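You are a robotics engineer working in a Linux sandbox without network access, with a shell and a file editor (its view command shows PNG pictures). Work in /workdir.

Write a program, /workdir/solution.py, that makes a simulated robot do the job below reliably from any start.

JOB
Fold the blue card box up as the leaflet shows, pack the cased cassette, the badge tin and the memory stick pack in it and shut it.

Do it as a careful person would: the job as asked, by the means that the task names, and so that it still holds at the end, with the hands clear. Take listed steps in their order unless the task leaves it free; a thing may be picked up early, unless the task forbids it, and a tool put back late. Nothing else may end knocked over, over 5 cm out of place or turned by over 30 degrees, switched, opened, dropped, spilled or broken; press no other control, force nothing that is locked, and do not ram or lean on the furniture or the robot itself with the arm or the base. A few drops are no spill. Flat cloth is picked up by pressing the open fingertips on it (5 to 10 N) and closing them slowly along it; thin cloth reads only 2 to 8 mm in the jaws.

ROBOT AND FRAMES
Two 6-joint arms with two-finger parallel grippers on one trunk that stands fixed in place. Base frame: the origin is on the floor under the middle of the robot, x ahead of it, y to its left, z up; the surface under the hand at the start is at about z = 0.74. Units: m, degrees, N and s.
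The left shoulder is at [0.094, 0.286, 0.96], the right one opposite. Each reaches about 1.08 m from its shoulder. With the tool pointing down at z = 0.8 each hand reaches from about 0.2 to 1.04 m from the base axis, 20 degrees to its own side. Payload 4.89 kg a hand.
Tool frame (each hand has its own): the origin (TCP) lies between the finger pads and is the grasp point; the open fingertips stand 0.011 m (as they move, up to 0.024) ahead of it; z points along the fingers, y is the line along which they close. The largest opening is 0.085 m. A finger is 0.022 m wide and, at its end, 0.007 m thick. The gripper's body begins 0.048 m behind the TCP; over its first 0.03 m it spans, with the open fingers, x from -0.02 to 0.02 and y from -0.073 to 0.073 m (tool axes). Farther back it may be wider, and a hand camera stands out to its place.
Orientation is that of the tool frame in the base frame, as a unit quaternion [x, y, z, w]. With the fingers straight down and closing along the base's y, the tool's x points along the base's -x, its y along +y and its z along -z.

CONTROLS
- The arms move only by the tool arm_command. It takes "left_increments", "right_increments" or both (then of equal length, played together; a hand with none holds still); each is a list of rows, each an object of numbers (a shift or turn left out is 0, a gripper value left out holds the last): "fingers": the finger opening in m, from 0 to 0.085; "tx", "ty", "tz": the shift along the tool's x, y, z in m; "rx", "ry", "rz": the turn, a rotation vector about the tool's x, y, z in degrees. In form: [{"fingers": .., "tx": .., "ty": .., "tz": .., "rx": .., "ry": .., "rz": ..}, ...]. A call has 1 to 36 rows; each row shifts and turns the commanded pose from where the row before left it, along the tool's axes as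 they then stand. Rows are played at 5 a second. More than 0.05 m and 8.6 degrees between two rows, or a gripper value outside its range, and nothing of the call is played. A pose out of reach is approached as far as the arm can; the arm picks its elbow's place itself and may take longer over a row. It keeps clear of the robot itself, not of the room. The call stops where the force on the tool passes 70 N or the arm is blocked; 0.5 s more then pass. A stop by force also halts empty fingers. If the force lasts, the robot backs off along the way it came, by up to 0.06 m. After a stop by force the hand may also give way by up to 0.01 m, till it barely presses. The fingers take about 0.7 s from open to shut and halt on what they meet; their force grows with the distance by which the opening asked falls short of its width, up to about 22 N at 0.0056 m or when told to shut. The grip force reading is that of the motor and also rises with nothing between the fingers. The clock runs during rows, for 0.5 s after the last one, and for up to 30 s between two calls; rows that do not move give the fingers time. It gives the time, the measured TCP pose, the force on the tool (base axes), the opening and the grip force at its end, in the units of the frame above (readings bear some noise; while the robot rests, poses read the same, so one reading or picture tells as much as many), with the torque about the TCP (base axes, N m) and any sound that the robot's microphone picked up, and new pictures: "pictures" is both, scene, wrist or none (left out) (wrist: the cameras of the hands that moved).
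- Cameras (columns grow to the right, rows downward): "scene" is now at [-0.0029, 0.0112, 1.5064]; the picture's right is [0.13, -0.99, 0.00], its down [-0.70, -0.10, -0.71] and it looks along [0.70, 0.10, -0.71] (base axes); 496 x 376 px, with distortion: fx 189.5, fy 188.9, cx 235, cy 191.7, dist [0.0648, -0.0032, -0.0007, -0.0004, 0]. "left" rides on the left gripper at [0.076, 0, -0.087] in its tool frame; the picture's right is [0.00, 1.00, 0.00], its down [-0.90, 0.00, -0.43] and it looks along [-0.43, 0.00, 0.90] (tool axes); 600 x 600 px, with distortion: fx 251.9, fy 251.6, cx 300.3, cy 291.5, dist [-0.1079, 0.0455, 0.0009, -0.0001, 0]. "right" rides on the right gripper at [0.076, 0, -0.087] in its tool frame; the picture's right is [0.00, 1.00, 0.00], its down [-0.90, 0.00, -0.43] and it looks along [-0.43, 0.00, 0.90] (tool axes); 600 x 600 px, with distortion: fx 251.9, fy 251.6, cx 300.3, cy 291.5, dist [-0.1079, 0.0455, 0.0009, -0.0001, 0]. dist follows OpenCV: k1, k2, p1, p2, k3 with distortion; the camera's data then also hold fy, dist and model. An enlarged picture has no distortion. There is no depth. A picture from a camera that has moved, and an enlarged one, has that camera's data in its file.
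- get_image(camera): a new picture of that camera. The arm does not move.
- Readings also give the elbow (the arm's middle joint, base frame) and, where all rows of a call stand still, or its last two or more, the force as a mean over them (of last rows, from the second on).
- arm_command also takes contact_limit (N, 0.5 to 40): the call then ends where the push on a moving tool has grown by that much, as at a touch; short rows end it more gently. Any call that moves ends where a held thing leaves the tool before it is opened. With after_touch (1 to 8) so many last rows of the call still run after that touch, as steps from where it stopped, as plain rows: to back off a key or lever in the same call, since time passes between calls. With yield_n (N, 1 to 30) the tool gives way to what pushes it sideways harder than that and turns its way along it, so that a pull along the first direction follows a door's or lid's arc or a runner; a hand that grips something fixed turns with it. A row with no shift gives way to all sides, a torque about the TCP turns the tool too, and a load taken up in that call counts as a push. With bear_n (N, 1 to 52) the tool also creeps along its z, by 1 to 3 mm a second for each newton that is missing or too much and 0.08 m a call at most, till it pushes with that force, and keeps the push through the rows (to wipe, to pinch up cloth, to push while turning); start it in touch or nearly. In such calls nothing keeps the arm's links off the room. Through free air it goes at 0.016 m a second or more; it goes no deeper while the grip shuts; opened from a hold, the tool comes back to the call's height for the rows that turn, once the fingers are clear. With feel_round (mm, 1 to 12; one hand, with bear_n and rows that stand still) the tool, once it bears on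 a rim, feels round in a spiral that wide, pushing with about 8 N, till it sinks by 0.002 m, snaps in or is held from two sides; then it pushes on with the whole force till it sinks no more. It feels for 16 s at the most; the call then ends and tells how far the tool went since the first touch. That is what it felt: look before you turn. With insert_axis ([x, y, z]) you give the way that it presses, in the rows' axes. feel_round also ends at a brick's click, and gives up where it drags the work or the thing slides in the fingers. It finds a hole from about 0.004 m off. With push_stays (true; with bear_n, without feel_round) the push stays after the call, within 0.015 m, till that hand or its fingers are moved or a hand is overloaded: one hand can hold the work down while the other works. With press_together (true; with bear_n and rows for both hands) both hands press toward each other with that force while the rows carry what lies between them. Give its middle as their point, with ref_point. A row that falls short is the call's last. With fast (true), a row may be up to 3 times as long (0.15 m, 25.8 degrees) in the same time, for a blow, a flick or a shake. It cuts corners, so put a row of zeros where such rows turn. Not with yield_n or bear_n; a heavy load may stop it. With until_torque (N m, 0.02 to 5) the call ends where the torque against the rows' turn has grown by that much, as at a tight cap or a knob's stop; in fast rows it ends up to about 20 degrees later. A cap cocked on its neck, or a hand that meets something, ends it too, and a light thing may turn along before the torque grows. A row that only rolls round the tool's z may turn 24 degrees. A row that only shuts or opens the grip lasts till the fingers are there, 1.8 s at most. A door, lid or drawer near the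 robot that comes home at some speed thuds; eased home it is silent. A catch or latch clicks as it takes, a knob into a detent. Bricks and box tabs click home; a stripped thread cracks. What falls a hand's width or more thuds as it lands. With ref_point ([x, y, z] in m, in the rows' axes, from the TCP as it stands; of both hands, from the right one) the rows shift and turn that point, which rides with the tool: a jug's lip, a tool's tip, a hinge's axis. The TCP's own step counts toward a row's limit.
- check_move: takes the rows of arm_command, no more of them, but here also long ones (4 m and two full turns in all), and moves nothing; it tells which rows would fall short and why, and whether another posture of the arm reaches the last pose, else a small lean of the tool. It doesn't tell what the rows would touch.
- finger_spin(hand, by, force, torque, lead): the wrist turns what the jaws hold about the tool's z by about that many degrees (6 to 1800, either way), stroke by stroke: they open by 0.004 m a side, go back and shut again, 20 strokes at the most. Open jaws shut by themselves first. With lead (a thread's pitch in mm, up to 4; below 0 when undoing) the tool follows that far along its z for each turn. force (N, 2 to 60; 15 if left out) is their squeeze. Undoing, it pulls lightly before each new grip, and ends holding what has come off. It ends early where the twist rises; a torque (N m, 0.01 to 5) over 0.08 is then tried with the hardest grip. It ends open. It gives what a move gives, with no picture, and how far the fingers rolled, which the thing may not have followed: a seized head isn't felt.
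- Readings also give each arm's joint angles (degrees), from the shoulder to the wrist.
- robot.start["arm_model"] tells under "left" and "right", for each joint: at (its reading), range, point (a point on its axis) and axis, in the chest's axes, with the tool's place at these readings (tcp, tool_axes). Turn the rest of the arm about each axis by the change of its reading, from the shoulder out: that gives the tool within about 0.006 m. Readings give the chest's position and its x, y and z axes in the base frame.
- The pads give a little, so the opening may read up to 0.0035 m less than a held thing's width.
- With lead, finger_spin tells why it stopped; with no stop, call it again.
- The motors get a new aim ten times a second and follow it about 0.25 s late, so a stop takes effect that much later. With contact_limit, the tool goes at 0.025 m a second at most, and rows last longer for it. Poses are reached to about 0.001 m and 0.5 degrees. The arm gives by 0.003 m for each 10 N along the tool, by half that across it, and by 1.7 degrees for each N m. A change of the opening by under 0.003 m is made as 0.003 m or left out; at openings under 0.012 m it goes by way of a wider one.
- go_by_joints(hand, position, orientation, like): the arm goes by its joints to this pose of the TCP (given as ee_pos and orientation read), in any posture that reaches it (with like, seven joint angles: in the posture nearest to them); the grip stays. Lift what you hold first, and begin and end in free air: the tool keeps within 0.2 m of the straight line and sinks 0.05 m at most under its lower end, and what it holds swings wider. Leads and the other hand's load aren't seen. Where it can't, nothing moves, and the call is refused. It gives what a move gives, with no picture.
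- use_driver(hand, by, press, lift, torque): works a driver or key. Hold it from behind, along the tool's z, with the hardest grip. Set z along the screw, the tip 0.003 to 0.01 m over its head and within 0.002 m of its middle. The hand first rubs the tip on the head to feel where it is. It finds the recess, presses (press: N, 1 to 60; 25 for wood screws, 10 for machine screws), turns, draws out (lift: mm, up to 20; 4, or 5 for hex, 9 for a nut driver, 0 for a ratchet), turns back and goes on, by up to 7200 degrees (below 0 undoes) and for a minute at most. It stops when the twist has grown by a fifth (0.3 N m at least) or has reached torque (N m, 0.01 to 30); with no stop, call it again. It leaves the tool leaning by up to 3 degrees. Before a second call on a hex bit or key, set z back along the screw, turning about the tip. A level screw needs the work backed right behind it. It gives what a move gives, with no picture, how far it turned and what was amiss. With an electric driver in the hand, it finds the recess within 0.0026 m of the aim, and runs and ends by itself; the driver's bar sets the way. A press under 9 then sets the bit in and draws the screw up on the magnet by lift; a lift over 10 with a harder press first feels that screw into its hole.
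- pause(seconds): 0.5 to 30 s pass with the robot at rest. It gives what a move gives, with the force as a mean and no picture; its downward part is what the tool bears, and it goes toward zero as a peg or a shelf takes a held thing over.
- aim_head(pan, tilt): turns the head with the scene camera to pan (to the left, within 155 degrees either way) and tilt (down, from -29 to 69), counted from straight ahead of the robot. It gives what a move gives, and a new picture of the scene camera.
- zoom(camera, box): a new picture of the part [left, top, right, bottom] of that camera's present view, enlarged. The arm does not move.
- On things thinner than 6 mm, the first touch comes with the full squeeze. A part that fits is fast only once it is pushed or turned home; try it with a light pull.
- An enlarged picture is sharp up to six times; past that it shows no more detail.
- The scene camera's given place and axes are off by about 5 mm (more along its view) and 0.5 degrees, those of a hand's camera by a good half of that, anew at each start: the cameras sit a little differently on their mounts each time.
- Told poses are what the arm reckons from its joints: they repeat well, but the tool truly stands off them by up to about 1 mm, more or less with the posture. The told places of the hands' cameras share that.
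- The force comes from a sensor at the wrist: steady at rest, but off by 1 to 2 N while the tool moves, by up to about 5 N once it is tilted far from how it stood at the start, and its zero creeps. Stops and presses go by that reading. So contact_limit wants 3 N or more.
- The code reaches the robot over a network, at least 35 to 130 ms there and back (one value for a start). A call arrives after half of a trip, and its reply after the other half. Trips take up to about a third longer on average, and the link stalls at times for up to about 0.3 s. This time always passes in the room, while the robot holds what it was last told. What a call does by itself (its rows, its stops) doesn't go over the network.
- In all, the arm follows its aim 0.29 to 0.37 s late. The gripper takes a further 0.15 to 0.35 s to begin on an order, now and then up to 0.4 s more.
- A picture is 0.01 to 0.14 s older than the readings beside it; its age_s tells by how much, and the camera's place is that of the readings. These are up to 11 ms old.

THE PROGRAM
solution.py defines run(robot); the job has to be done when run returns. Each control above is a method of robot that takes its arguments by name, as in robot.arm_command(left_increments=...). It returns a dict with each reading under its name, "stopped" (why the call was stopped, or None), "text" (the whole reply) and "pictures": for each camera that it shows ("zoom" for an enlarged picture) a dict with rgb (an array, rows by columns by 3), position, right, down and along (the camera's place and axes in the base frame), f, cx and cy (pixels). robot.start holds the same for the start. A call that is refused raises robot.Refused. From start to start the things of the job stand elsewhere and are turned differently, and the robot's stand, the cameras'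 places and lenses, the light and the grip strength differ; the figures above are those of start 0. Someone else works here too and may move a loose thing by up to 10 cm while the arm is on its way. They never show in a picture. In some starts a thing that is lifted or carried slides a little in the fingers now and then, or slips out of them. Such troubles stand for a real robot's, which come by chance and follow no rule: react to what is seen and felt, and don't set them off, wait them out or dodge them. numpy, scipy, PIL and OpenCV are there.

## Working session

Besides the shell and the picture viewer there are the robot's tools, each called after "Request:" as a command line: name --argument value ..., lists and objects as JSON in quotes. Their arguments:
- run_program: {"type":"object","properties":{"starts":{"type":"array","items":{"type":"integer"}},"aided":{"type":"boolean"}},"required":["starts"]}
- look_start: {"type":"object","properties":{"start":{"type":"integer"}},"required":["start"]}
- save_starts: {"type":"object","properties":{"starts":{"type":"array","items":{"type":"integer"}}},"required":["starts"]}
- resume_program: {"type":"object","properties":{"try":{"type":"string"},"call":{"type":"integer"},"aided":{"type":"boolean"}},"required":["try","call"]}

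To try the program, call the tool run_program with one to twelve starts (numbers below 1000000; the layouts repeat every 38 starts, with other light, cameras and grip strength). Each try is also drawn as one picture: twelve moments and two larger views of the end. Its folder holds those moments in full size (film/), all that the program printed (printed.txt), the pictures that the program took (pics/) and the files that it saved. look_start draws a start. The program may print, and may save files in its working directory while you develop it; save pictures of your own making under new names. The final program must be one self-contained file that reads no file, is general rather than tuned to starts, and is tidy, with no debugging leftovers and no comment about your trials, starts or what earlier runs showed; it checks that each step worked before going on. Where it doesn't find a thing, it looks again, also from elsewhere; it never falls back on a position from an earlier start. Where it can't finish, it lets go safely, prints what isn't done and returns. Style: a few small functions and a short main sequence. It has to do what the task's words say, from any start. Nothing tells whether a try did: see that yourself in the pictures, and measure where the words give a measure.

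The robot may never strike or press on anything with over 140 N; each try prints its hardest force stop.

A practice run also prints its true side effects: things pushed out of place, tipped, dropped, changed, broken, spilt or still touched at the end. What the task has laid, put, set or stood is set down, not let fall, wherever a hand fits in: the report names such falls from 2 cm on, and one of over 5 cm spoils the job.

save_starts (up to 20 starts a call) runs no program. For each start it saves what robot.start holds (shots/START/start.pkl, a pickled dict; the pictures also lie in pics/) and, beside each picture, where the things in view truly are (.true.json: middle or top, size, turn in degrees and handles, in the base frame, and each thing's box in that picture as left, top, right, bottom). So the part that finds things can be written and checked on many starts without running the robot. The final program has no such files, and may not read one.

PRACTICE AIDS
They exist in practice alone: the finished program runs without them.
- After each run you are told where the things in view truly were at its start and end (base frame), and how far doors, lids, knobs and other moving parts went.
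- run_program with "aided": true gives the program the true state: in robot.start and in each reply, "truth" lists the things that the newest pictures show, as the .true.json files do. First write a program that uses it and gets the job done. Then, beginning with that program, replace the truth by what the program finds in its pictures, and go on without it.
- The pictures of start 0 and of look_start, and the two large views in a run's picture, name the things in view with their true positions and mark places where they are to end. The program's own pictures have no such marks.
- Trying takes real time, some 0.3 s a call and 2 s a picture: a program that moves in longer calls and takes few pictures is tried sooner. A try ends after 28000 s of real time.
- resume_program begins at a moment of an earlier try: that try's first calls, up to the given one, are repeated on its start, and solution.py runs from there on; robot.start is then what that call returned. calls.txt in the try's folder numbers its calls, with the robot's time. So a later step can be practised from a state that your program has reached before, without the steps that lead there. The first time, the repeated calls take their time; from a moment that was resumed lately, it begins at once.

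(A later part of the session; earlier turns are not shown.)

```bash
cd /workdir; cat src/f_tshirt.py src/g_fold.py; cat dev/exp_log_full.py; cat dev/mk.py
```

```text
# ------------------------------------------------------------------ a shirt that has caught on the blank

def shirt_points(bench, reach):
    """Points of the table, 3 mm apart, where the shirt shows within this reach of the blank."""
    corners = np.vstack(panel_corners(bench.box))
    view = bench.close_up([corners], reach)
    xs, ys = (np.arange(max(low - reach, least), high + reach, 3) for low, high, least
              in zip(corners.min(0), corners.max(0), (bench.edge, -1000)))
    teal = np.uint8(view.top_view(view.teal(), xs, ys, bench.box['z']) > 0.5)
    _, labels = cv2.connectedComponents(cv2.morphologyEx(teal, cv2.MORPH_OPEN, np.ones((3, 3))))
    largest = labels == 1 + np.bincount(labels.ravel(), minlength=2)[1:].argmax()
    return np.array([bench.spot(xs[i], ys[j]) for i, j in np.argwhere(largest)]).reshape(-1, 3)


def caught_cloth(bench):
    """The points of the shirt that lie on the blank or touch it."""
    points = shirt_points(bench, 40)
    return points[np.any([within(name, bench.frame.local(points), 9) for name in PANELS], 0)]


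def covered_creases(bench, caught):
    """The lid's creases that have cloth on them and that the left hand can hold. For each: a frame where
    the cloth begins, with u toward the crease's nearer end, how far that end is, and the place to hold."""
    for name in carried_by('lid')[1:]:
        ends = [bench.frame.point(u, v) for u, v, _ in PANELS[name][1][:2]]
        inner, outer = sorted(ends, key=lambda end: -np.linalg.norm(end - caught.mean(0)))
        line, length = Frame(inner, azimuth(outer - inner)), np.linalg.norm(outer - inner)
        along, across, _ = line.local(caught).T
        start = along[np.abs(across) < 9].min(initial=length)
        holds = [line.point(u, 0) + 28 * bench.frame.axes @ NORMALS[name][0] for u in np.arange(-5, start - 45, 10)]
        holds = [hold for hold in holds if np.linalg.norm(hold - shoulder(hold)) < 990]
        if start < length and holds:
            yield Frame(line.point(start, 0), line.yaw), length - start, holds[0]


def pinch_cloth(bench, line, held):
    """Gather the cloth at a frame's origin in the right hand's jaws. Gives the hand's pose along that frame."""
    arms = bench.arms

    def jaws(u, z, opening=None):
        return line.tip(u, 0, z, held, opening, 0)

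    arms.move({RIGHT: [jaws(0, 160, 70), jaws(0, 80)]})
    arms.move({RIGHT: jaws(0, -2)}, step=5, limit=14)
    arms.move({RIGHT: [jaws(0, 5 - opening / 11, opening) for opening in range(60, -1, -10)]})
    arms.grip(RIGHT, 0)
    arms.move({RIGHT: jaws(0, 8)}, step=5)
    return jaws


def slide_out(bench, line, length, hold):
    """Hold the blank down and draw the cloth along the crease that it is caught in, and out at its end."""
    arms, hold = bench.arms, bench.square(*hold[:2]).tip(0, 0, CARD + 5, attitude(-90, 35, 200))
    jaws = pinch_cloth(bench, Frame(line.point(20, 0), line.yaw), attitude(nearest(0, -45 - line.yaw, 180), 8, 0))
    arms.move({LEFT: raised(hold, 90)})
    arms.press(LEFT, hold, 42)
    for u in np.arange(8, length + 50, 8):
        arms.move({RIGHT: jaws(u, 8)}, step=3)
        pull = np.linalg.norm(arms.force(RIGHT))
        if pull > 34 or (u > length and pull < 3):
            break
    arms.move({RIGHT: jaws(max(u - 1.5 * pull, 0), 10)}, step=5)
    arms.grip(RIGHT, 60)
    arms.lift(RIGHT, bench.box['z'] + HOVER)
    arms.move({LEFT: raised(hold, 8)}, step=3)


def return_shirt(bench, home):
    """Draw the shirt back until its middle is about where it was."""
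    for _ in range(4):
        middle = shirt_points(bench, 400).mean(0)
        off = home - middle
        if np.linalg.norm(off) < 32:
            return
        jaws = pinch_cloth(bench, bench.square(*(middle + 30 * unit(off))[:2]), attitude(0))
        bench.arms.move({RIGHT: Pose(jaws(0, 20).position + unit(off) * min(np.linalg.norm(off), 90))},
                        step=8, limit=15)
        bench.arms.grip(RIGHT, WIDE)
        bench.stand_off()


def free_blank(bench):
    """get the blank clear of the shirt"""
    bench.stand_off()
    caught = caught_cloth(bench)
    if not len(caught):
        return
    home = shirt_points(bench, 400).mean(0)
    for attempt in range(6):
        crease, away = next(covered_creases(bench, caught), None), unit(caught.mean(0) - home)
        if attempt and crease:
            slide_out(bench, *crease)
        else:
            make_room(bench, 70 if attempt else 170)
            drag(bench, 55 * away, 0)
        find_dragged(bench)
        bench.stand_off()
        caught = caught_cloth(bench)
        if not len(caught):
            break
    return_shirt(bench, home)
    if len(caught):
        raise Trouble('the shirt does not come off the blank')
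    bench.find_right_limit()


# ------------------------------------------------------------------ folding the tray

def pinch_side(bench, z, lean):
    """Take the right side wall between the right hand's fingers; False if it is not there."""
    arms, tilt = bench.arms, bench.box['base']
    arms.move({RIGHT: [wall_pose(bench.frame, tilt, 110, lean, 40), wall_pose(bench.frame, tilt, z, lean, 40)]})
    arms.grip(RIGHT, 0)
    if not 1 < arms.opening(RIGHT) < 8:
        arms.grip(RIGHT, 40)
        return False
    return True


def wall_pose(frame, tilt, z, lean, opening=None):
    """The right hand astride the right side wall, z above the tray's floor, with the tray tilted."""
    back, up = -10 - 76.5, z - CARD / 2
    return frame.tip(97, 76.5 + back * cos(tilt) + up * sin(tilt), CARD / 2 - back * sin(tilt) + up * cos(tilt),
                     attitude(0, lean - tilt, 270), opening, 0)


def slide(bench, x, y):
    """Bring the box to x, y, square to the table, by its right side wall."""
    goal = bench.square(x, y)
    for _ in range(4):
        if np.linalg.norm((bench.frame.origin - goal.origin) / [2, 6, 1]) < 1 and abs(bench.box['yaw'] + 90) < 1:
            return
        if pinch_side(bench, 14, 0):
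            bench.arms.move({RIGHT: wall_pose(goal, 0, 14, 0)}, step=15, twist=5)
            bench.arms.grip(RIGHT, 40)
            bench.box.update(x=x, y=y, yaw=-90.0)
        bench.look()
    raise Trouble('the box could not be slid into place')


def bend(bench, name, goal, over, wait, stroke, also=()):
    """Repeat a folding stroke, each time farther, until the crease rests at its goal."""
    for _ in range(4):
        stroke(over, wait)
        bench.box[name] = goal + 2.0
        bench.look(name, *also)
        if bench.box[name] >= goal:
            return
        if bench.box[name] > goal / 2:
            over, wait = min(over + (goal + 2 - bench.box[name]) / 0.6, max(over, 170)), wait + 3
    if bench.box[name] < goal - 10:
        raise Trouble('the %s springs back to %.0f degrees' % (name, bench.box[name]))


def raise_panel(bench, name, worker, length, radius, holder_lean=20, force=24):
    """The stroke for a panel that lies flat on the table: one hand holds the card down behind its crease,
    the other lifts the free edge by friction, gets under it and bends it over."""
    arms, holder = bench.arms, -worker
    outline, away = PANELS[name][1], -NORMALS[name][0]

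    def stroke(over, wait):
        middle = outline[:2].mean(0) if 'wing' not in name else [outline[0, 0], 207, 0]
        crease = Frame(bench.frame.point(*middle[:2]), bench.box['yaw'] + azimuth(away))
        hold = crease.tip(-128, 0, CARD + FINGER * sin(holder_lean), attitude(-90, holder_lean, 180), WIDE)

        def upright(u, z):
            return crease.tip(u + FINGER, 0, z, attitude(90))

        def leaning(u, z):
            return crease.tip(u + 10.6, 0, z - 2.8, attitude(90, 15, 0))

        def on_face(angle, at, below=0):
            return leaning(at * cos(angle) + 1.5 * sin(angle) - below * sin(15),
                           1.5 + at * sin(angle) - 1.5 * cos(angle) - below * cos(15))

        arms.move({worker: upright(length + 11, 90), holder: raised(hold, 85)})
        arms.press(holder, hold, 38)
        if bench.box[name] < 15:
            arms.move({worker: upright(length + 11, 6)})
            arms.move({worker: upright(length + 11, -1.5)}, step=3)
            arms.push(worker, upright(length, -1.5), -crease.axes[:, 0], force)
            overdrive = (arms.pose(worker).position - arms.aim[worker].position) @ crease.axes[:, 0]
            arms.move({worker: [upright((length - overdrive) * cos(a), (length - overdrive) * sin(a))
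                                for a in range(7, 58, 7)]})
            arms.move({worker: [upright((length + 3) * cos(50), length * sin(50)),
                                upright(length + 8, 0.73 * length)]}, step=5)
        arms.move({worker: leaning(length + 5, 7)}, step=10)
        arms.move({worker: [on_face(a, length, length - radius) for a in range(22, 76, 6)]
                   + [on_face(a, radius) for a in np.linspace(78, over, 10)]})
        arms.wait(wait)
        arms.move({worker: [on_face(a, radius) for a in np.linspace(over, 70, 8)] + [leaning(30, 90)]})
        arms.move({holder: raised(hold, 6)}, step=5)
    return stroke


def fold_sides(bench):
    """fold the side walls up"""
    for hand in (RIGHT, LEFT):
        side = NAME[hand] + ' side'
        bend(bench, side, 83, 151, 12, raise_panel(bench, side, hand, 45.5, 35),
             (NAME[hand] + ' front ear', NAME[hand] + ' back ear'))
        slide(bench, bench.edge + SIDES_BACK, working_y(bench))


def turn_ear(bench, hand, end):
    """The stroke that turns an ear of a raised side inward; then it nudges the side upright again."""
    arms = bench.arms

    def stroke(over, wait):
        frame, outward_azimuth = bench.frame, 90 - 90 * hand
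        held = attitude(90 * hand, 5, outward_azimuth)
        hold = frame.tip(-40 * hand, 0, CARD + FINGER * sin(20), attitude(-90 * hand, 20, outward_azimuth + 180), WIDE)

        def on_ear(angle, z=20):
            normal = np.array([cos(angle), sin(angle)])
            u, v = ([99 - 34 * sin(angle), 73.5 + 34 * cos(angle)] + 1.5 * normal
                    + np.clip(3 * normal, -1, 1) * [10.5, 11])
            return frame.tip(hand * u, end * v, z, held)

        arms.move({hand: on_ear(-35, 90), -hand: raised(hold, 85)})
        arms.press(-hand, hold, 25)
        arms.move({hand: [on_ear(-35)] + [on_ear(a) for a in np.linspace(-35, over, 22)]})
        arms.wait(wait)
        arms.move({hand: [on_ear(a) for a in np.linspace(over, 65, 8)] + [on_ear(65, 70)]
                   + [frame.tip(122 * hand, 0, z, held) for z in (70, 30)]})
        arms.move({hand: [frame.tip(u * hand, 0, 30, held) for u in (106, 122)]}, step=4)
        arms.move({-hand: raised(hold, 6)}, step=5)
    return stroke


def fold_ears(bench):
    """turn the four ears in"""
    for hand in (RIGHT, LEFT):
        for end, ear in ((-1, ' front ear'), (1, ' back ear')):
            bend(bench, NAME[hand] + ear, 84, 160, 5, turn_ear(bench, hand, end), [NAME[hand] + ' side'])
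def cardmap(b,view,name,z=4):
    F=b.frame; us,vs=np.arange(-260,140,0.5),np.arange(400,60,-0.5)
    P=F.origin+np.stack(np.broadcast_arrays(us[None],vs[:,None],z),-1)@F.axes.T
    im=np.uint8(np.clip(sample(view.picture['rgb'],view.project(P)),0,255))
    for _,o in PANELS.values(): cv2.polylines(im,[np.int32(np.column_stack([(o[:,0]+260)*2,(400-o[:,1])*2]))],True,(255,255,0),1)
    cv2.imwrite('map_%s.png'%name,im[...,::-1])
wrap(globals(),'caught_cloth',lambda r,b:(log('caught',len(r),b.frame.local(r).mean(0)[:2] if len(r) else ''),CM.append('c%d'%len(CM)),cardmap(b,G['view'],CM[-1]),cv2.imwrite('cards.png',np.hstack([cv2.resize(cv2.imread('map_%s.png'%n),(400,340),interpolation=cv2.INTER_AREA) for n in CM[-5:]]))))
wrap(globals(),'shirt_points',lambda r,b,reach:reach>100 and log('teal',len(r),r.mean(0)[:2]))
wrap(globals(),'drag',lambda r,b,s,w:log('drag',s[:2],round(w)))
wrap(globals(),'slide_out',lambda r,b,l,n,h:log('slid',b.frame.local(l.origin)[:2],round(n),b.frame.local(h)[:2]))
CM=[]
import sys,glob,pickle,base64
# mk.py step1,step2,... [runno]   (with runno: resume before step1)
ALL='survey free_blank make_room bring_blank fold_sides fold_ears crease_inner_wall fold_front fold_back fold_lid_flaps pack_things shut_lid'.split()
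a=sys.argv[1]
if ':' in a:
    i,j=a.split(':'); todo=ALL[ALL.index(i) if i else 0:ALL.index(j)+1 if j else None]
    if j and j!=ALL[-1]: nxt=ALL[ALL.index(j)+1]; todo=todo+[nxt+'?']
else: todo=a.split(',')
src=''.join(open(f).read() for f in sorted(glob.glob('/workdir/src/[a-y]_*.py')))
n,st=0,''
if len(sys.argv)>2:
    r,_,s=sys.argv[2].partition('_'); d=glob.glob('/workdir/runs/%03d_start%s'%(int(r),s or '*'))[0]
    n,S=pickle.load(open(d+'/state_%s.pkl'%(sys.argv[3] if len(sys.argv)>3 else todo[0]),'rb')); st=base64.b64encode(pickle.dumps(S)).decode(); print('resume',d.split('/')[-1],'call',n)
extra=''
if todo[-1].endswith('?'):
    todo[-1]=todo[-1][:-1]; extra='\ndef %s(b): pass\n'%todo[-1]
import os
ex=open('/workdir/dev/exp.py').read() if os.environ.get('EXP') else ''
open('/workdir/solution.py','w').write(src+'\nCALL0=%d\nSTATE=%r\nTODO=%r\n'%(n,st,todo)+open('/workdir/dev/hooks.py').read()+ex+extra)
```

```bash
cd /workdir; cat src/i_lid.py src/j_pack.py; cat dev/lg.sh dev/fc.sh
```

```text
# ------------------------------------------------------------------ the lid

LID_X = 509                      # where the base's middle is while the lid's flaps are folded: both arms reach them
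LID = 143.2                      # the lid's length


def fold_back(bench):
    """crease the back wall by tipping the tray over it"""
    arms = bench.arms

    def stroke(over, wait):
        if not pinch_side(bench, 20, 35):
            return
        frame, tilt, over = bench.square(LID_X, working_y(bench)), bench.box['base'], min(over, 94)
        hold = frame.tip(-10, 112, 8, attitude(-90, 30, 125))
        arms.move({RIGHT: wall_pose(frame, tilt, 20, 35)}, step=15)
        bench.box.update(x=LID_X, y=working_y(bench), yaw=-90.0)
        arms.move({LEFT: [frame.tip(-120, 110, 170, attitude(-90)), raised(hold, 80)]})
        arms.press(LEFT, hold, 22)
        arms.move({RIGHT: [wall_pose(frame, a, 20, 35) for a in np.linspace(tilt, over, 20)]})
        arms.wait(wait)
        arms.move({RIGHT: [wall_pose(frame, a, 20, 35) for a in np.linspace(over, 56, 7)]})
        arms.grip(RIGHT, 40)
        arms.move({RIGHT: wall_pose(frame, 56, 100, 35)})
        arms.move({LEFT: raised(hold, 6)}, step=5)
        arms.move({LEFT: frame.tip(-60, 160, 130, attitude(-90, 30, 125))})

    bend(bench, 'base', 36, 92, 10, stroke)


def fold_lid_flaps(bench):
    """fold the lid's wings and flap, and stand the tray on its floor again"""
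    for hand in (RIGHT, LEFT):
        wing = NAME[hand] + ' wing'
        bend(bench, wing, 42, 95, 1, raise_panel(bench, wing, hand, 37, 28))
    bend(bench, 'flap', 78, 142, 10, raise_panel(bench, 'flap', RIGHT, 37.8, 28, 10, 28))
    for _ in range(3):
        bench.look('base')
        if pinch_side(bench, 20, 20):
            tilt, x = bench.box['base'], max(574, bench.edge + 95)
            bench.arms.move({RIGHT: [wall_pose(bench.frame, a, 20, 20) for a in np.linspace(tilt, 0, 9)]})
            bench.arms.move({RIGHT: wall_pose(bench.square(x, working_y(bench)), 0, 20, 20)}, step=15)
            bench.arms.grip(RIGHT, 40)
            bench.box.update({'x': x, 'y': working_y(bench), 'yaw': -90.0, 'base': 0.0, 'back wall': tilt})
            return bench.look('back wall')
    raise Trouble('the tipped tray could not be taken hold of')


def lid_axes(back, lid):
    """The middle of the lid's crease, the way along the lid and its outer normal, in the box's frame."""
    return (np.array([0, 76.5 + 45.8 * cos(back), 1.5 + 45.8 * sin(back)]),
            np.array([0, cos(back + lid), sin(back + lid)]), np.array([0, sin(back + lid), -cos(back + lid)]))


def behind_lid(frame, back, lid, u=58, clear=0):
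    """The shut right fingers hanging behind the lid's end."""
    crease, along, _ = lid_axes(back, lid)
    radius = LID - 23 / along[2]
    return frame.tip(u, crease[1] + max(LID * along[1], radius * along[1]) + 11.5 + clear,
                     crease[2] + radius * along[2] - clear / 2, attitude(0, 5, 90))


def astride_lid(frame, hand, lid, out=0, up=0):
    """Open jaws across a side of the lid: one fingertip on the lid, the other pad on the wing."""
    crease, along, normal = lid_axes(90, lid)
    opening, outward_axis = 56, hand * X * sin(18) + normal * cos(18)
    z, x = -outward_axis * cos(30) - along * sin(30), along * cos(30) - outward_axis * sin(30)
    across, tips = normal * sin(18) - hand * X * cos(18), z * finger_reach(opening)
    place = np.linalg.solve([normal, across, along], [
        normal @ (crease - tips - across * opening / 2 - x * FINGER) + 1.5,
        across @ (crease + hand * X * 94.5 + normal * 0.5) + opening / 2, along @ (crease - tips) + 100])
    return Pose(frame.point(*place + hand * X * out + normal * up),
                frame.axes @ np.column_stack([x, np.cross(z, x), z]), opening)


def raise_lid(bench):
    """Stand the back wall up and bring the lid forward, until both hands are astride it."""
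    arms, frame, back, lid = bench.arms, bench.frame, bench.box['back wall'], bench.box['lid']

    def steadying(clear):
        return frame.tip(-20, -78 - clear * sin(35), 48 + clear * cos(35), attitude(0, 35, 270))

    arms.move({LEFT: steadying(60), RIGHT: frame.tip(180, 110, 190, attitude(0, 5, 90))})
    arms.move({LEFT: steadying(6), RIGHT: behind_lid(frame, back, lid, 180, 20)})
    arms.move({LEFT: steadying(-4)}, step=3)
    arms.move({RIGHT: behind_lid(frame, back, lid, 58, 20)}, step=20)
    arms.move({RIGHT: [behind_lid(frame, a, lid) for a in np.linspace(back - 5, 90, 12)]
               + [behind_lid(frame, 90, a) for a in np.linspace(lid, 40, 11)]}, step=8)
    arms.wait(3)
    arms.move({RIGHT: behind_lid(frame, 90, 30)}, step=6)
    arms.move({LEFT: steadying(40)}, step=10)
    arms.move({LEFT: [frame.tip(-170, -90, 130, attitude(0, 25, 180), 56), astride_lid(frame, LEFT, 30, 70, 30),
                      astride_lid(frame, LEFT, 30, 26, 15)]})
    arms.move({LEFT: astride_lid(frame, LEFT, 30, 26)}, step=4)
    arms.move({RIGHT: behind_lid(frame, 90, 15)}, step=10)
    arms.move({RIGHT: [astride_lid(frame, RIGHT, 30, 40, 30), astride_lid(frame, RIGHT, 30, 26, 15)]})
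    arms.move({RIGHT: astride_lid(frame, RIGHT, 30, 26)}, step=4)


def tuck_wings(bench):
    """Press the wings in and lower them between the walls; False if they catch. The right hand stays on the lid."""
    arms, frame = bench.arms, bench.frame

    def both(stages, **options):
        return arms.move({hand: [astride_lid(frame, hand, *stage) for stage in stages] for hand in NAME},
                         step=4, **options)

    both([(30, 0), (30, -5)])
    if both([(lid, -5) for lid in range(33, 55, 3)], limit=12):
        both([(30, -5), (30, 26), (30, 40, 50)])
        return False
    both([(56, 5), (60, 16), (68, 16)])
    arms.move({LEFT: [astride_lid(frame, LEFT, 68, 20, 15), astride_lid(frame, LEFT, 68, 50, 60)]}, step=20)
    return True


def tuck_flap(bench):
    """The left fingers guide the flap behind the front wall while the right hand presses the lid home."""
    arms, frame = bench.arms, bench.frame
    arms.move({LEFT: [poking(frame, -30, -130, 110, 35), poking(frame, -30, -85, 72, 35)]}, step=20)
    arms.move({LEFT: poking(frame, -30, -64, 70, 35)}, step=3)
    jammed = arms.move({RIGHT: [astride_lid(frame, RIGHT, lid, 16) for lid in (71, 74, 77, 80)],
                        LEFT: [poking(frame, -30, -64, z, 35) for z in (66, 62, 61, 61)]}, step=4, limit=12)
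    arms.move({LEFT: poking(frame, -30, -110, 90, 35)}, step=10)
    if not jammed and not arms.move({RIGHT: [astride_lid(frame, RIGHT, lid, 16) for lid in (84, 88, 92.5)]},
                                    step=4, limit=15):
        arms.wait(10)
    arms.move({RIGHT: raised(arms.aim[RIGHT], 20)}, step=4)


def shut_lid(bench):
    """shut the lid with its wings and flap inside"""
    bench.look('back wall')
    for _ in range(4):
        raise_lid(bench)
        if tuck_wings(bench):
            tuck_flap(bench)
            bench.box.update(dict.fromkeys(carried_by('back wall'), 90.0))
        bench.step_aside()
        bench.arms.wait(10)
        bench.look('back wall', 'lid')
        if min(bench.box['back wall'], bench.box['lid']) > 85:
            return
    raise Trouble('the lid does not stay shut')


# ------------------------------------------------------------------ packing

BERTHS = {CASSETTE: (43, 6, 90), TIN: (-41, 34, 90), PACK: (-41, -25, 0)}     # u, v and yaw in the box


def put_in(bench, thing):
    """Carry a thing over the wall and lay it in its berth. A standing cassette is leaned over and let down."""
    arms, frame, pose = bench.arms, bench.frame, holding(thing)
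    u, v, yaw = BERTHS[thing.name]
    roll = 58 if thing.size[2] > RIM else 0
    berth, yaw = frame.point(80 if roll else u, v, CARD), frame.yaw + yaw
    if not pick_up(bench, thing):
        return
    near = berth + unit(thing.place - berth) * min(np.linalg.norm(thing.place - berth), 230)
    if carry(bench, thing.name, [pose(near, thing.yaw, LOW), pose(near, thing.yaw, RIM + 15),
                                 pose(berth, yaw, RIM + 15, roll=roll)]):
        arms.move({LEFT: pose(berth, yaw, 14, roll=roll)}, step=5, limit=6)
        arms.move({LEFT: pose(berth, yaw, -3, roll=roll)}, step=1.5, limit=4)
        down = arms.aim[LEFT]
        if roll:
            arms.move({LEFT: [raised(down, lift)._replace(opening=opening) for opening, lift in
                              ((30, 1), (45, 1), (60, 2), (72, 3), (WIDE, 5)) for _ in range(3)]})
            arms.move({LEFT: down._replace(position=down.position + 5 * Z - 7 * frame.axes[:, 0])}, step=3)
        else:
            arms.grip(LEFT, thing.size[1] + 9)
        bench.last_seen[thing.name] = frame.point(u, v, CARD)
    bench.rise()


def is_packed(bench, thing):
    """Does the thing lie low and within the walls?"""
    corners = bench.frame.local(thing.place + thing_solid(thing.name, thing.size) @ turn(Z, thing.yaw).T)
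    return thing.size[2] < 40 and (np.abs(corners[:, :2] - [0, 3]) < [95, 73]).all()


def pack(bench, name):
    for _ in range(7):
        thing = bench.seen_from_above(name, bench.last_seen[name]) or bench.locate(name)
        if is_packed(bench, thing):
            return
        put_in(bench, thing)
        bench.look()
    raise Trouble('the %s could not be laid in the box' % name)


def pack_things(bench):
    """pack the cassette, the tin and the memory stick pack"""
    for name in 2 * list(BERTHS):                # the second round finds them all still in
        pack(bench, name)
#!/bin/bash
# lg.sh [run_start] [file]
if [ -z "$1" ] || [ "$1" = last ]; then n=$(ls /workdir/runs | tail -1 | cut -c1-3); ds=$(ls -d /workdir/runs/${n}_*); else ds=$(ls -d /workdir/runs/$(printf %03d ${1%%_*})_start$( [[ $1 == *_* ]] && echo ${1##*_} || echo '*')); fi
for d in $ds; do echo "### $(basename $d)"; cat $d/${2:-log}.txt; done
cd /workdir; n=$(ls runs | tail -1 | cut -c1-3); date
for d in runs/${n}_*; do echo "# $d"; sed -n '/== exp\|== free_blank/,$p' $d/log.txt | grep -v "^[0-9]* \(above\|look \|pick\|teal\)\|^ \|^$\|NOTE\|held thing" | cut -c1-330; done
python3 - <<'EOP'
import cv2,numpy as np,glob
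n=sorted(glob.glob('/workdir/runs/*'))[-1].split('/')[-1][:3]
rows=[cv2.imread(p)[:250] for p in sorted(glob.glob('/workdir/runs/%s_*/cards.png'%n))]
w=max(r.shape[1] for r in rows); cv2.imwrite('/workdir/pics/m.png',np.vstack([np.pad(r,((0,0),(0,w-r.shape[1]),(0,0))) for r in rows]))
EOP
```

```bash
cd /workdir; cat dev/hooks.py; for s in 90 91 79; do echo "#### $s"; sed -n '/== crease_inner/,/== fold_back/p' runs/093_start$s/log.txt | cut -c1-260 | head -40; done
```

```text
# ---- dev only
import sys, pickle, base64, time, functools
np.set_printoptions(precision=1, suppress=True, linewidth=200)
SHORT=lambda n:''.join(w[0] for w in n.split()) if ' ' in n else n
class Spy:
    def __init__(s,robot): s.r=robot; s.start=robot.start; s.Refused=robot.Refused; s.n=CALL0; s.T={}; s.t=0
    def __getattr__(s,k):
        def call(**kw):
            r=getattr(s.r,k)(**kw); s.n+=1; s.t=r.get('time_s',s.t)
            if 'truth' in r and r.get('pictures'): s.T={t['name']:t for t in r['truth']}
            if r.get('stopped') and 'as much as was asked' not in r['stopped']: log('  STOP',r['stopped'][:90])
            for l in r['text'].split('\n'):
                if l.startswith('heard'): log('  ',l)
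                elif k=='arm_command' and not r.get('stopped') and l.strip() and not l.startswith(('left_','right_','time_s','chest','head pan','stops so','left joints','right joints','stopped','truth')): log('  NOTE',l[:200])
            return r
        return call
LOG=open('log.txt','w'); FULL=open('full.txt','w'); G={}
def log(*a):
    for f in (LOG,FULL): print(G['spy'].n if G else '',*a,file=f,flush=True)
def state(tag=''):
    b=G['bench']; f=lambda v:','.join('%.0f'%x for x in v); F=b.frame
    return tag+' '+' '.join('%s[%s]F[%s]w%.0f'%(NAME[h][0].upper(),f(F.local(b.arms.fingertip(h))),f(b.arms.force(h)@F.axes),b.arms.opening(h)) for h in NAME)
def truth_line(b):
    T=G['spy'].T; t=T.get('blue card box'); x=b.box
    s='%.1f,%.1f,%.1f'%(x['x'],x['y'],x['yaw'])
    if t: s+=' T(%d,%d,%d,%d)'%(round(t['centre'][0]*1000),round(t['centre'][1]*1000),t['yaw'],t['tilt'])
    for n in PANELS:
        u=T.get('blue card box '+n.replace('wing','lid wing').replace('flap','lid flap')); tv=u['now'] if u else None
        if n in G.get('cr',()) or (tv is not None and abs(tv-x[n])>4): s+=' %s=%.0f'%(SHORT(n),x[n])+('/%.0f'%tv if tv is not None else '')
    return s
def peek(tag):
    b=G['bench']; b.close_up(panel_corners(b.box),50); T=G['spy'].T; t=T.get('blue card box')
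    log(state(tag),'|',t and '%d,%d,%d,%d'%(round(t['centre'][0]*1000),round(t['centre'][1]*1000),t['yaw'],t['tilt']),*['%s=%.0f'%(SHORT(n[14:]),u['now']) for n,u in sorted(T.items()) if n.startswith('blue card box ') and 'now' in u and (not G.get('show') or SHORT(n[14:]) in G['show'])])
def wrap(owner,name,after):
    fn=owner[name] if isinstance(owner,dict) else getattr(owner,name)
    @functools.wraps(fn)
    def w(*a,**k):
        r=fn(*a,**k); after(r,*a,**k); return r
    owner.__setitem__(name,w) if isinstance(owner,dict) else setattr(owner,name,w)
def _ag(r,*a,**k): G['ag']=r
wrap(globals(),'agreement',_ag)
_meas=Bench.measure; _cu=Bench.close_up
def _cu2(b,*a): G['view']=_cu(b,*a); return G['view']
Bench.close_up=_cu2
def _meas2(b,cr,reaches):
    before=dict(b.box); r=_meas(b,cr,reaches)
    if cr or not r: pickle.dump((G['view'].picture,dict(b.mounts),before,cr,reaches,G['spy'].T),open('m%03d.pkl'%G['spy'].n,'wb'))
    return r
Bench.measure=_meas2
def _m(r,b,cr,*a): G['cr']=cr; log('look' if r else 'LOOK FAILED','%.2f'%(G['ag'][0]/max(G['ag'][1],1)),truth_line(b))
wrap(Bench,'measure',_m)
wrap(Bench,'calibrate',lambda r,b:log('calibrated',truth_line(b),b.mounts['scene'],b.mounts['left'],'z %.1f'%b.box['z']))
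wrap(Bench,'find_edge',lambda r,b:log('edge',b.edge))
def _s(r,b,name,place,*a):
    t=G['spy'].T.get(name); log('above',name[:5],r and '%.2f %s %s %.0f'%(r.score,r.size,r.place[:2],r.yaw),'T',t and (np.array(t['centre'])*1000,t['yaw'],t['tilt']),'' if r else place)
wrap(Bench,'seen_from_above',_s)
wrap(Arms,'move',lambda r,a,*x,**k:print(G['spy'].n,state(sys._getframe(2).f_code.co_name+':%d'%sys._getframe(2).f_lineno),r or '',file=FULL,flush=True))
wrap(globals(),'pick_up',lambda r,b,t,*a:log('pick',r,'w%.1f'%b.arms.opening(LEFT)))
def run(robot):
    import traceback
    G['spy']=spy=Spy(robot); G['bench']=b=Bench(spy)
    steps=[globals()[n] for n in TODO]
    if STATE:
        S=pickle.loads(base64.b64decode(STATE)); pic=S.pop('pic'); b.arms.aim=S.pop('aim'); b.arms.aim={h:Pose(*p) for h,p in b.arms.aim.items()}; b.slack=PLACE; b.__dict__.update(S); b.scene=View({**pic,'rgb':np.zeros((376,496,3),np.uint8)},'scene',b.mounts)
    for st in steps:
        log('==',st.__name__,'t=%.0f'%spy.t)
        if b.scene: pickle.dump((spy.n,{**{k:v for k,v in b.__dict__.items() if k not in('robot','arms','scene')},'pic':{k:v for k,v in b.scene.picture.items() if k!='rgb'},'aim':{h:tuple(p) for h,p in b.arms.aim.items()}}),open('state_%s.pkl'%st.__name__,'wb'))
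        try: st(b)
        except Exception as e:
            log('FAILED',traceback.format_exc()[-700:]); print('FAILED in',st.__name__,repr(e)); return
    log('done t=%.0f'%spy.t)
def stop(b): pass
#### 90
320 == crease_inner_wall t=644
327 look 0.85 604.7,-65.7,-89.7 T(605,-65,-90,0) rfe=89/85 rbe=95/87
340 look 0.88 606.0,-67.2,-90.5 T(606,-67,-91,0) iw=46 rfe=89/85 rbe=95/87
353 look 0.85 606.9,-67.4,-90.5 T(607,-67,-91,0) iw=88 rfe=89/85 rbe=95/87
353 == fold_front t=725
360 look 0.86 575.1,-66.5,-90.0 T(575,-66,-90,0) rfe=89/85 rbe=95/87
374 look 0.88 575.6,-67.0,-90.1 T(576,-66,-90,0) fw=50 rbe=95/87
396 LOOK FAILED 0.00 575.6,-67.0,-90.1 T(639,234,-91,52) fw=90/62 wt=90/-1 iw=90/118
400 LOOK FAILED 0.18 615.6,233.0,-78.0 T(617,239,-79,17) fw=90/50 wt=90/0 ls=90/86
404 LOOK FAILED 0.21 623.6,237.0,-78.0 T(617,239,-79,17) fw=90 wt=90/0 ls=90/86
408 LOOK FAILED 0.16 619.6,237.0,-81.0 T(617,239,-79,17) fw=90/50 wt=90/0 ls=90/86
408 FAILED Traceback (most recent call last):
  File "solution.py", line 1561, in run
    try: st(b)
         ~~^^^
  File "solution.py", line 1285, in fold_front
    bench.look('front wall')
    ~~~~~~~~~~^^^^^^^^^^^^^^
  File "solution.py", line 652, in look
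    raise Trouble('the box is not to be seen in the shape that it should have')
<run_path>.Trouble: the box is not to be seen in the shape that it should have

#### 91
350 == crease_inner_wall t=646
357 look 0.85 603.7,-116.8,-90.0 T(604,-117,-90,0) rbe=93/86
371 look 0.89 605.0,-118.6,-90.8 T(605,-118,-91,0) iw=46 rbe=93/86
385 look 0.85 606.1,-118.7,-90.8 T(606,-118,-91,0) iw=87 rbe=93/86
385 == fold_front t=726
392 look 0.85 574.6,-115.7,-90.2 T(575,-115,-90,0) rbe=93/86
406 look 0.88 575.1,-115.6,-90.5 T(576,-115,-91,0) fw=51 rbe=93/86
428 LOOK FAILED 0.00 575.1,-115.6,-90.5 T(636,167,-90,25) fw=90/55 wt=90/2 iw=90/98 ls=90/85 rs=90/84 rfe=90/85
432 LOOK FAILED 0.41 627.1,196.4,-93.0 T(621,189,-92,4) fw=90
436 LOOK FAILED 0.39 627.1,196.4,-93.0 T(621,189,-92,4) fw=90
440 LOOK FAILED 0.40 627.1,196.4,-93.0 T(621,189,-92,4) fw=90
440 FAILED Traceback (most recent call last):
  File "solution.py", line 1561, in run
    try: st(b)
         ~~^^^
  File "solution.py", line 1285, in fold_front
    bench.look('front wall')
    ~~~~~~~~~~^^^^^^^^^^^^^^
  File "solution.py", line 652, in look
    raise Trouble('the box is not to be seen in the shape that it should have')
<run_path>.Trouble: the box is not to be seen in the shape that it should have

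#### 79
352 == crease_inner_wall t=672
366 look 0.91 654.8,-121.2,-90.1 T(656,-121,-90,0) iw=46
379 look 0.86 656.2,-121.3,-90.1 T(657,-121,-90,0) iw=88
379 == fold_front t=740
386 look 0.88 623.8,-115.8,-90.0 T(625,-116,-90,0)
400 look 0.90 624.5,-115.9,-90.2 T(626,-116,-90,0) fw=50
408   STOP stopped in row 35 (left hand): the held thing left the tool; the commanded pose is now the
415    heard: click, click
421 look 0.70 623.7,-115.4,-90.3 T(625,-116,-90,0) fw=88
436 look 0.70 623.8,-115.4,-90.3 T(625,-115,-90,0)
436 == fold_back t=850
```

```bash
cd /workdir; for s in 90 91 79 84 87 88 81; do echo "#### $s"; grep "roll_in\|STOP\|heard" runs/093_start$s/full.txt | awk '/roll_in/{f=1} f' | head -19 | cut -c1-200 | sed -n '5,14p'; done; for d in runs/0[5-9]*; do grep -H "iw=[789]" $d/log.txt | head -1 | cut -c1-120; done | tail -40
```

```text
#### 90
384 roll_in:1259 L[-16,-70,21]F[-2,1,15]w43 R[15,55,30]F[0,-3,0]w0 
385 roll_in:1260 L[-16,-70,21]F[-2,2,13]w43 R[66,-73,76]F[1,-3,2]w0 
392 roll_in:1264 L[-16,-72,109]F[1,1,1]w43 R[66,-73,64]F[1,-4,1]w0 
#### 91
416 roll_in:1259 L[-15,-71,19]F[-4,2,13]w44 R[15,54,32]F[-0,1,0]w0 
417 roll_in:1260 L[-15,-71,19]F[-4,2,12]w44 R[64,-74,77]F[-2,1,1]w0 
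424 roll_in:1264 L[-18,-72,115]F[-13,-1,15]w44 R[69,-74,60]F[11,2,-13]w0 
#### 79
409 roll_in:1256 L[-15,-68,18]F[2,13,9]w14 R[14,58,5]F[-3,-1,36]w0 
410 roll_in:1259 L[-15,-72,16]F[0,1,9]w11 R[15,54,31]F[-0,0,0]w0 
411 roll_in:1260 L[-15,-74,15]F[-2,1,7]w9 R[65,-74,75]F[0,0,1]w0 
415    heard: click, click
417 roll_in:1264 L[-15,-73,109]F[0,-0,0]w35 R[65,-74,63]F[0,1,0]w0 
596   STOP stopped in row 5 (right hand): the held thing left the tool; the commanded pose is now the
#### 84
378 roll_in:1259 L[-15,-71,15]F[-1,2,7]w9 R[15,55,31]F[-0,-2,-0]w0 
379 roll_in:1260 L[-15,-71,15]F[-0,2,7]w9 R[65,-73,76]F[0,-1,1]w0 
383    heard: click, click
385 roll_in:1264 L[-15,-72,110]F[1,-0,0]w35 R[66,-73,64]F[0,-1,0]w0 
#### 87
392 roll_in:1259 L[-16,-72,13]F[-1,2,6]w9 R[15,55,31]F[-0,-1,-1]w0 
393 roll_in:1260 L[-16,-72,13]F[-1,2,5]w9 R[65,-73,77]F[-1,-0,0]w0 
398    heard: click, click
400 roll_in:1264 L[-15,-72,109]F[-0,-0,-0]w35 R[66,-73,65]F[-0,-0,-1]w0 
579   STOP stopped in row 16 (left hand): the held thing left the tool; the commanded pose is now the
580   STOP stopped in row 1 (left hand): the held thing left the tool; the commanded pose is now the 
582   STOP stopped in row 4 (right hand): the held thing left the tool; the commanded pose is now the
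#### 88
383 roll_in:1259 L[-15,-73,14]F[0,2,6]w12 R[15,55,31]F[1,-1,-1]w0 
384 roll_in:1260 L[-15,-74,13]F[-0,-1,4]w9 R[65,-73,77]F[0,1,-0]w0 
388    heard: click, click
390 roll_in:1264 L[-15,-73,110]F[0,-0,-0]w35 R[65,-72,64]F[1,1,-1]w0 
572   STOP stopped in row 5 (right hand): the held thing left the tool; the commanded pose is now the
#### 81
330 roll_in:1256 L[-15,-70,16]F[-1,6,8]w12 R[14,57,5]F[-3,-5,40]w0 
331 roll_in:1259 L[-15,-72,14]F[-1,1,7]w9 R[15,55,31]F[-1,-1,1]w0 
332 roll_in:1260 L[-15,-72,14]F[-1,1,10]w9 R[65,-73,75]F[-1,-0,2]w0 
336    heard: click, click
338 roll_in:1264 L[-15,-73,110]F[0,0,-1]w35 R[66,-73,64]F[-0,-0,1]w0 
519   STOP stopped in row 4 (left hand): the held thing left the tool; the commanded pose is now the 
runs/073_start43/log.txt:294 look 0.87 555.7,-118.1,-89.8 T(557,-119,-90,0) iw=88 rbe=94/88
runs/073_start44/log.txt:216 look 0.87 555.5,-116.3,-90.2 T(556,-117,-90,0) iw=90
runs/073_start52/log.txt:400 look 0.89 605.8,-87.0,-90.7 T(607,-87,-91,0) iw=88/87 rbe=95/88
runs/073_start53/log.txt:507 look 0.87 607.9,-118.6,-90.6 T(608,-118,-91,0) iw=87 rbe=93/87
runs/073_start55/log.txt:242 look 0.88 607.6,-119.0,-91.2 T(609,-118,-91,0) iw=87 rbe=94/89
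runs/073_start56/log.txt:297 look 0.85 606.5,-117.3,-90.0 T(607,-117,-90,0) iw=87 rbe=93/87
runs/073_start57/log.txt:230 look 0.86 608.5,-118.4,-91.3 T(609,-119,-91,0) iw=90/89 rbe=95/89
runs/073_start7/log.txt:241 look 0.85 655.4,-117.1,-90.7 T(656,-117,-91,0) iw=87 rbe=94/89
runs/093_start79/log.txt:379 look 0.86 656.2,-121.3,-90.1 T(657,-121,-90,0) iw=88
runs/093_start81/log.txt:301 look 0.88 560.4,-115.8,-90.6 T(559,-116,-90,0) iw=88 rbe=93/86
runs/093_start84/log.txt:347 look 0.84 656.3,-73.0,-90.4 T(657,-72,-90,0) iw=89 rbe=96/86
runs/093_start87/log.txt:361 look 0.88 555.0,-118.0,-90.5 T(556,-117,-90,0) iw=88
runs/093_start88/log.txt:352 look 0.87 610.8,-118.6,-90.7 T(610,-118,-91,0) iw=89 rbe=93/85
runs/093_start90/log.txt:353 look 0.85 606.9,-67.4,-90.5 T(607,-67,-91,0) iw=88 rfe=89/85 rbe=95/87
runs/093_start91/log.txt:385 look 0.85 606.1,-118.7,-90.8 T(606,-118,-91,0) iw=87 rbe=93/86grep: runs/051_start2/log.txt: No such file or directory
```

```bash
cd /workdir; for s in 90 91 79 84; do echo "#### $s"; sed -n '/== fold_front/,/== fold_back/p' runs/093_start$s/full.txt | sed -n '18,36p' | cut -c1-160; done; grep -h "roll_in:.* w\|roll_in" runs/0[5-9]*/full.txt 2>/dev/null | head -0; for d in runs/0[5-9]*; do [ -f $d/full.txt ] && grep -q roll_in $d/full.txt && echo $d $(grep -c roll_in $d/full.txt) $(grep roll_in $d/full.txt | sed -n '7p' | cut -d' ' -f3); done | tail -50
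```

```text
#### 90
371 lift:157 L[0,-147,121]F[2,1,0]w0 R[15,53,11]F[0,-4,0]w0 
372 lift:157 L[0,-147,121]F[2,1,0]w0 R[15,54,118]F[-0,-4,1]w0 
373 step_aside:617 L[-260,0,170]F[1,-0,0]w0 R[259,-0,170]F[-1,0,0]w0 
374 look 0.88 575.6,-67.0,-90.1 T(576,-66,-90,0) fw=50 rbe=95/87
375 roll_in:1252 L[-16,-88,106]F[1,1,1]w80 R[16,54,90]F[1,-4,1]w0 
376 press:149 L[-16,-88,106]F[1,2,1]w80 R[16,54,15]F[-0,-3,1]w0 
377 push:144 L[-16,-89,107]F[1,2,0]w80 R[16,54,4]F[2,-9,27]w0 
378 push:144 L[-16,-89,107]F[1,2,1]w80 R[17,55,4]F[2,-11,31]w0 
379 push:144 L[-16,-89,107]F[1,2,0]w80 R[17,55,4]F[2,-9,36]w0 
380 roll_in:1254 L[-16,-83,42]F[2,1,1]w80 R[17,55,4]F[2,-9,36]w0 
381 roll_in:1255 L[-16,-46,50]F[3,-1,-1]w71 R[16,55,4]F[2,-8,36]w0 
383 roll_in:1256 L[-16,-70,21]F[-1,3,13]w43 R[16,57,5]F[2,-4,34]w0 
384 roll_in:1259 L[-16,-70,21]F[-2,1,15]w43 R[15,55,30]F[0,-3,0]w0 
385 roll_in:1260 L[-16,-70,21]F[-2,2,13]w43 R[66,-73,76]F[1,-3,2]w0 
386 press:149 L[-16,-70,21]F[-2,1,15]w43 R[66,-74,63]F[2,-3,2]w0 
387 push:144 L[-16,-70,21]F[-0,3,12]w43 R[66,-74,53]F[-1,-9,31]w0 
388 push:144 L[-16,-69,21]F[-1,3,12]w44 R[66,-73,53]F[1,-11,42]w0 
389 push:144 L[-16,-69,20]F[-0,5,11]w44 R[66,-73,53]F[2,-11,47]w0 
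390 grip:134 L[-16,-69,20]F[3,3,-1]w44 R[65,-72,53]F[2,-10,48]w0 
#### 91
403 lift:157 L[-0,-145,119]F[-1,1,0]w0 R[15,56,13]F[-0,1,1]w0 
404 lift:157 L[-0,-145,119]F[-1,1,0]w0 R[15,56,120]F[-0,2,0]w0 
405 step_aside:617 L[-260,-0,170]F[-0,1,1]w0 R[261,1,170]F[0,0,-0]w0 
406 look 0.88 575.1,-115.6,-90.5 T(576,-115,-91,0) fw=51 rbe=93/86
407 roll_in:1252 L[-15,-89,105]F[-1,1,-0]w80 R[15,55,92]F[0,1,1]w0 
408 press:149 L[-15,-89,105]F[-1,2,0]w80 R[14,54,17]F[-0,2,1]w0 
409 push:144 L[-15,-89,106]F[-1,2,0]w80 R[15,55,4]F[0,-4,21]w0 
410 push:144 L[-15,-89,106]F[-1,2,0]w80 R[15,55,4]F[1,-6,32]w0 
411 push:144 L[-16,-89,106]F[-0,2,0]w80 R[15,55,4]F[1,-7,35]w0 
412 roll_in:1254 L[-16,-83,41]F[-0,1,1]w80 R[15,55,4]F[1,-6,34]w0 
413 roll_in:1255 L[-16,-46,50]F[-2,-2,-2]w70 R[14,56,4]F[1,-5,35]w0 
415 roll_in:1256 L[-16,-70,19]F[-3,4,13]w44 R[14,57,4]F[0,-1,33]w0 
416 roll_in:1259 L[-15,-71,19]F[-4,2,13]w44 R[15,54,32]F[-0,1,0]w0 
417 roll_in:1260 L[-15,-71,19]F[-4,2,12]w44 R[64,-74,77]F[-2,1,1]w0 
418 press:149 L[-15,-71,19]F[-3,1,12]w44 R[65,-74,64]F[-2,1,1]w0 
419 push:144 L[-15,-71,15]F[0,5,3]w45 R[65,-73,53]F[-3,-4,28]w0 
420 push:144 L[-15,-71,15]F[-0,4,3]w46 R[65,-73,53]F[-4,-7,41]w0 
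421 push:144 L[-15,-71,15]F[1,5,2]w45 R[65,-73,53]F[-4,-6,47]w0 
422 grip:134 L[-15,-71,15]F[1,2,1]w46 R[65,-72,53]F[-5,-5,47]w0 
#### 79
397 lift:157 L[1,-145,119]F[1,0,-1]w0 R[15,54,12]F[-0,-0,-0]w0 
398 lift:157 L[1,-145,119]F[1,-0,-1]w0 R[15,54,120]F[-0,-0,0]w0 
399 step_aside:617 L[-260,0,169]F[0,-0,-0]w0 R[260,-1,170]F[-0,0,-0]w0 
400 look 0.90 624.5,-115.9,-90.2 T(626,-116,-90,0) fw=50
401 roll_in:1252 L[-14,-89,107]F[1,0,-1]w80 R[15,56,91]F[-0,-0,0]w0 
402 press:149 L[-14,-89,107]F[1,0,-2]w80 R[14,55,16]F[-0,-0,0]w0 
403 push:144 L[-14,-89,107]F[1,0,-2]w80 R[14,56,5]F[0,-5,20]w0 
404 push:144 L[-15,-89,108]F[1,0,-2]w80 R[14,56,4]F[1,-9,32]w0 
405 push:144 L[-15,-89,108]F[1,1,-1]w80 R[14,56,4]F[1,-9,34]w0 
406 roll_in:1254 L[-14,-84,43]F[1,1,-1]w80 R[14,56,4]F[1,-9,34]w0 
407 roll_in:1255 L[-14,-47,51]F[1,-2,-3]w71 R[14,57,4]F[1,-8,34]w0 
408   STOP stopped in row 35 (left hand): the held thing left the tool; the commanded pose is now the
409 roll_in:1256 L[-15,-68,18]F[2,13,9]w14 R[14,58,5]F[-3,-1,36]w0 
410 roll_in:1259 L[-15,-72,16]F[0,1,9]w11 R[15,54,31]F[-0,0,0]w0 
411 roll_in:1260 L[-15,-74,15]F[-2,1,7]w9 R[65,-74,75]F[0,0,1]w0 
412 press:149 L[-15,-74,15]F[-1,0,8]w9 R[65,-73,62]F[-0,0,1]w0 
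413 push:144 L[-15,-73,15]F[0,2,6]w9 R[65,-73,55]F[-1,-4,35]w0 
414 push:144 L[-15,-73,15]F[1,3,4]w9 R[65,-73,55]F[-2,-6,45]w0 
415    heard: click, click
#### 84
365 lift:157 L[-0,-147,120]F[2,-0,-0]w0 R[16,55,11]F[0,-2,0]w0 
366 lift:157 L[-0,-147,120]F[2,0,-1]w0 R[16,55,118]F[0,-1,0]w0 
367 step_aside:617 L[-261,1,170]F[1,-0,1]w0 R[259,-1,170]F[-0,0,0]w0 
368 look 0.88 625.4,-72.0,-89.8 T(626,-72,-90,0) fw=49 rbe=96/86
369 roll_in:1252 L[-14,-88,107]F[3,-1,-1]w81 R[15,54,91]F[1,-1,-0]w0 
370 press:149 L[-14,-87,107]F[2,-0,-0]w81 R[15,55,15]F[-0,-1,0]w0 
371 push:144 L[-14,-88,107]F[3,-1,-0]w81 R[15,54,5]F[1,-8,22]w0 
372 push:144 L[-14,-88,107]F[3,-0,0]w81 R[15,55,5]F[2,-10,32]w0 
373 push:144 L[-14,-88,107]F[3,-1,-0]w81 R[15,55,5]F[2,-11,34]w0 
374 roll_in:1254 L[-15,-83,43]F[3,-0,0]w81 R[15,55,5]F[1,-11,35]w0 
375 roll_in:1255 L[-15,-46,51]F[1,-4,-2]w71 R[15,55,5]F[1,-8,33]w0 
377 roll_in:1256 L[-15,-69,16]F[-0,8,7]w11 R[15,57,5]F[0,-5,33]w0 
378 roll_in:1259 L[-15,-71,15]F[-1,2,7]w9 R[15,55,31]F[-0,-2,-0]w0 
379 roll_in:1260 L[-15,-71,15]F[-0,2,7]w9 R[65,-73,76]F[0,-1,1]w0 
380 press:149 L[-15,-71,15]F[-0,1,7]w9 R[65,-73,64]F[0,-1,0]w0 
381 push:144 L[-15,-71,15]F[0,2,7]w9 R[65,-73,55]F[-0,-8,32]w0 
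382 push:144 L[-15,-71,15]F[1,4,6]w9 R[65,-73,55]F[-1,-10,42]w0 
383    heard: click, click
383 grip:134 L[-15,-71,16]F[1,-0,1]w35 R[65,-72,53]F[-1,-6,39]w0 
runs/073_start43 7 L[-15,-73,110]F[0,-0,-1]w35
runs/073_start44 7 L[-15,-72,110]F[-0,0,0]w35
runs/073_start52 7 L[-15,-73,109]F[1,0,-1]w35
runs/073_start53 7 L[-14,-74,110]F[-1,-0,-1]w35
runs/073_start55 7 L[-15,-72,109]F[0,1,1]w35
runs/073_start56 7 L[-15,-74,110]F[-0,0,-0]w35
runs/073_start57 7 L[-16,-72,108]F[0,-0,1]w35
runs/073_start7 14 L[-15,-73,110]F[-1,0,0]w35
runs/093_start79 7 L[-15,-73,109]F[0,-0,0]w35
runs/093_start81 7 L[-15,-73,110]F[0,0,-1]w35
runs/093_start84 7 L[-15,-72,110]F[1,-0,0]w35
runs/093_start87 7 L[-15,-72,109]F[-0,-0,-0]w35
runs/093_start88 7 L[-15,-73,110]F[0,-0,-0]w35
runs/093_start90 7 L[-16,-72,109]F[1,1,1]w43
runs/093_start91 7 L[-18,-72,115]F[-13,-1,15]w44
```

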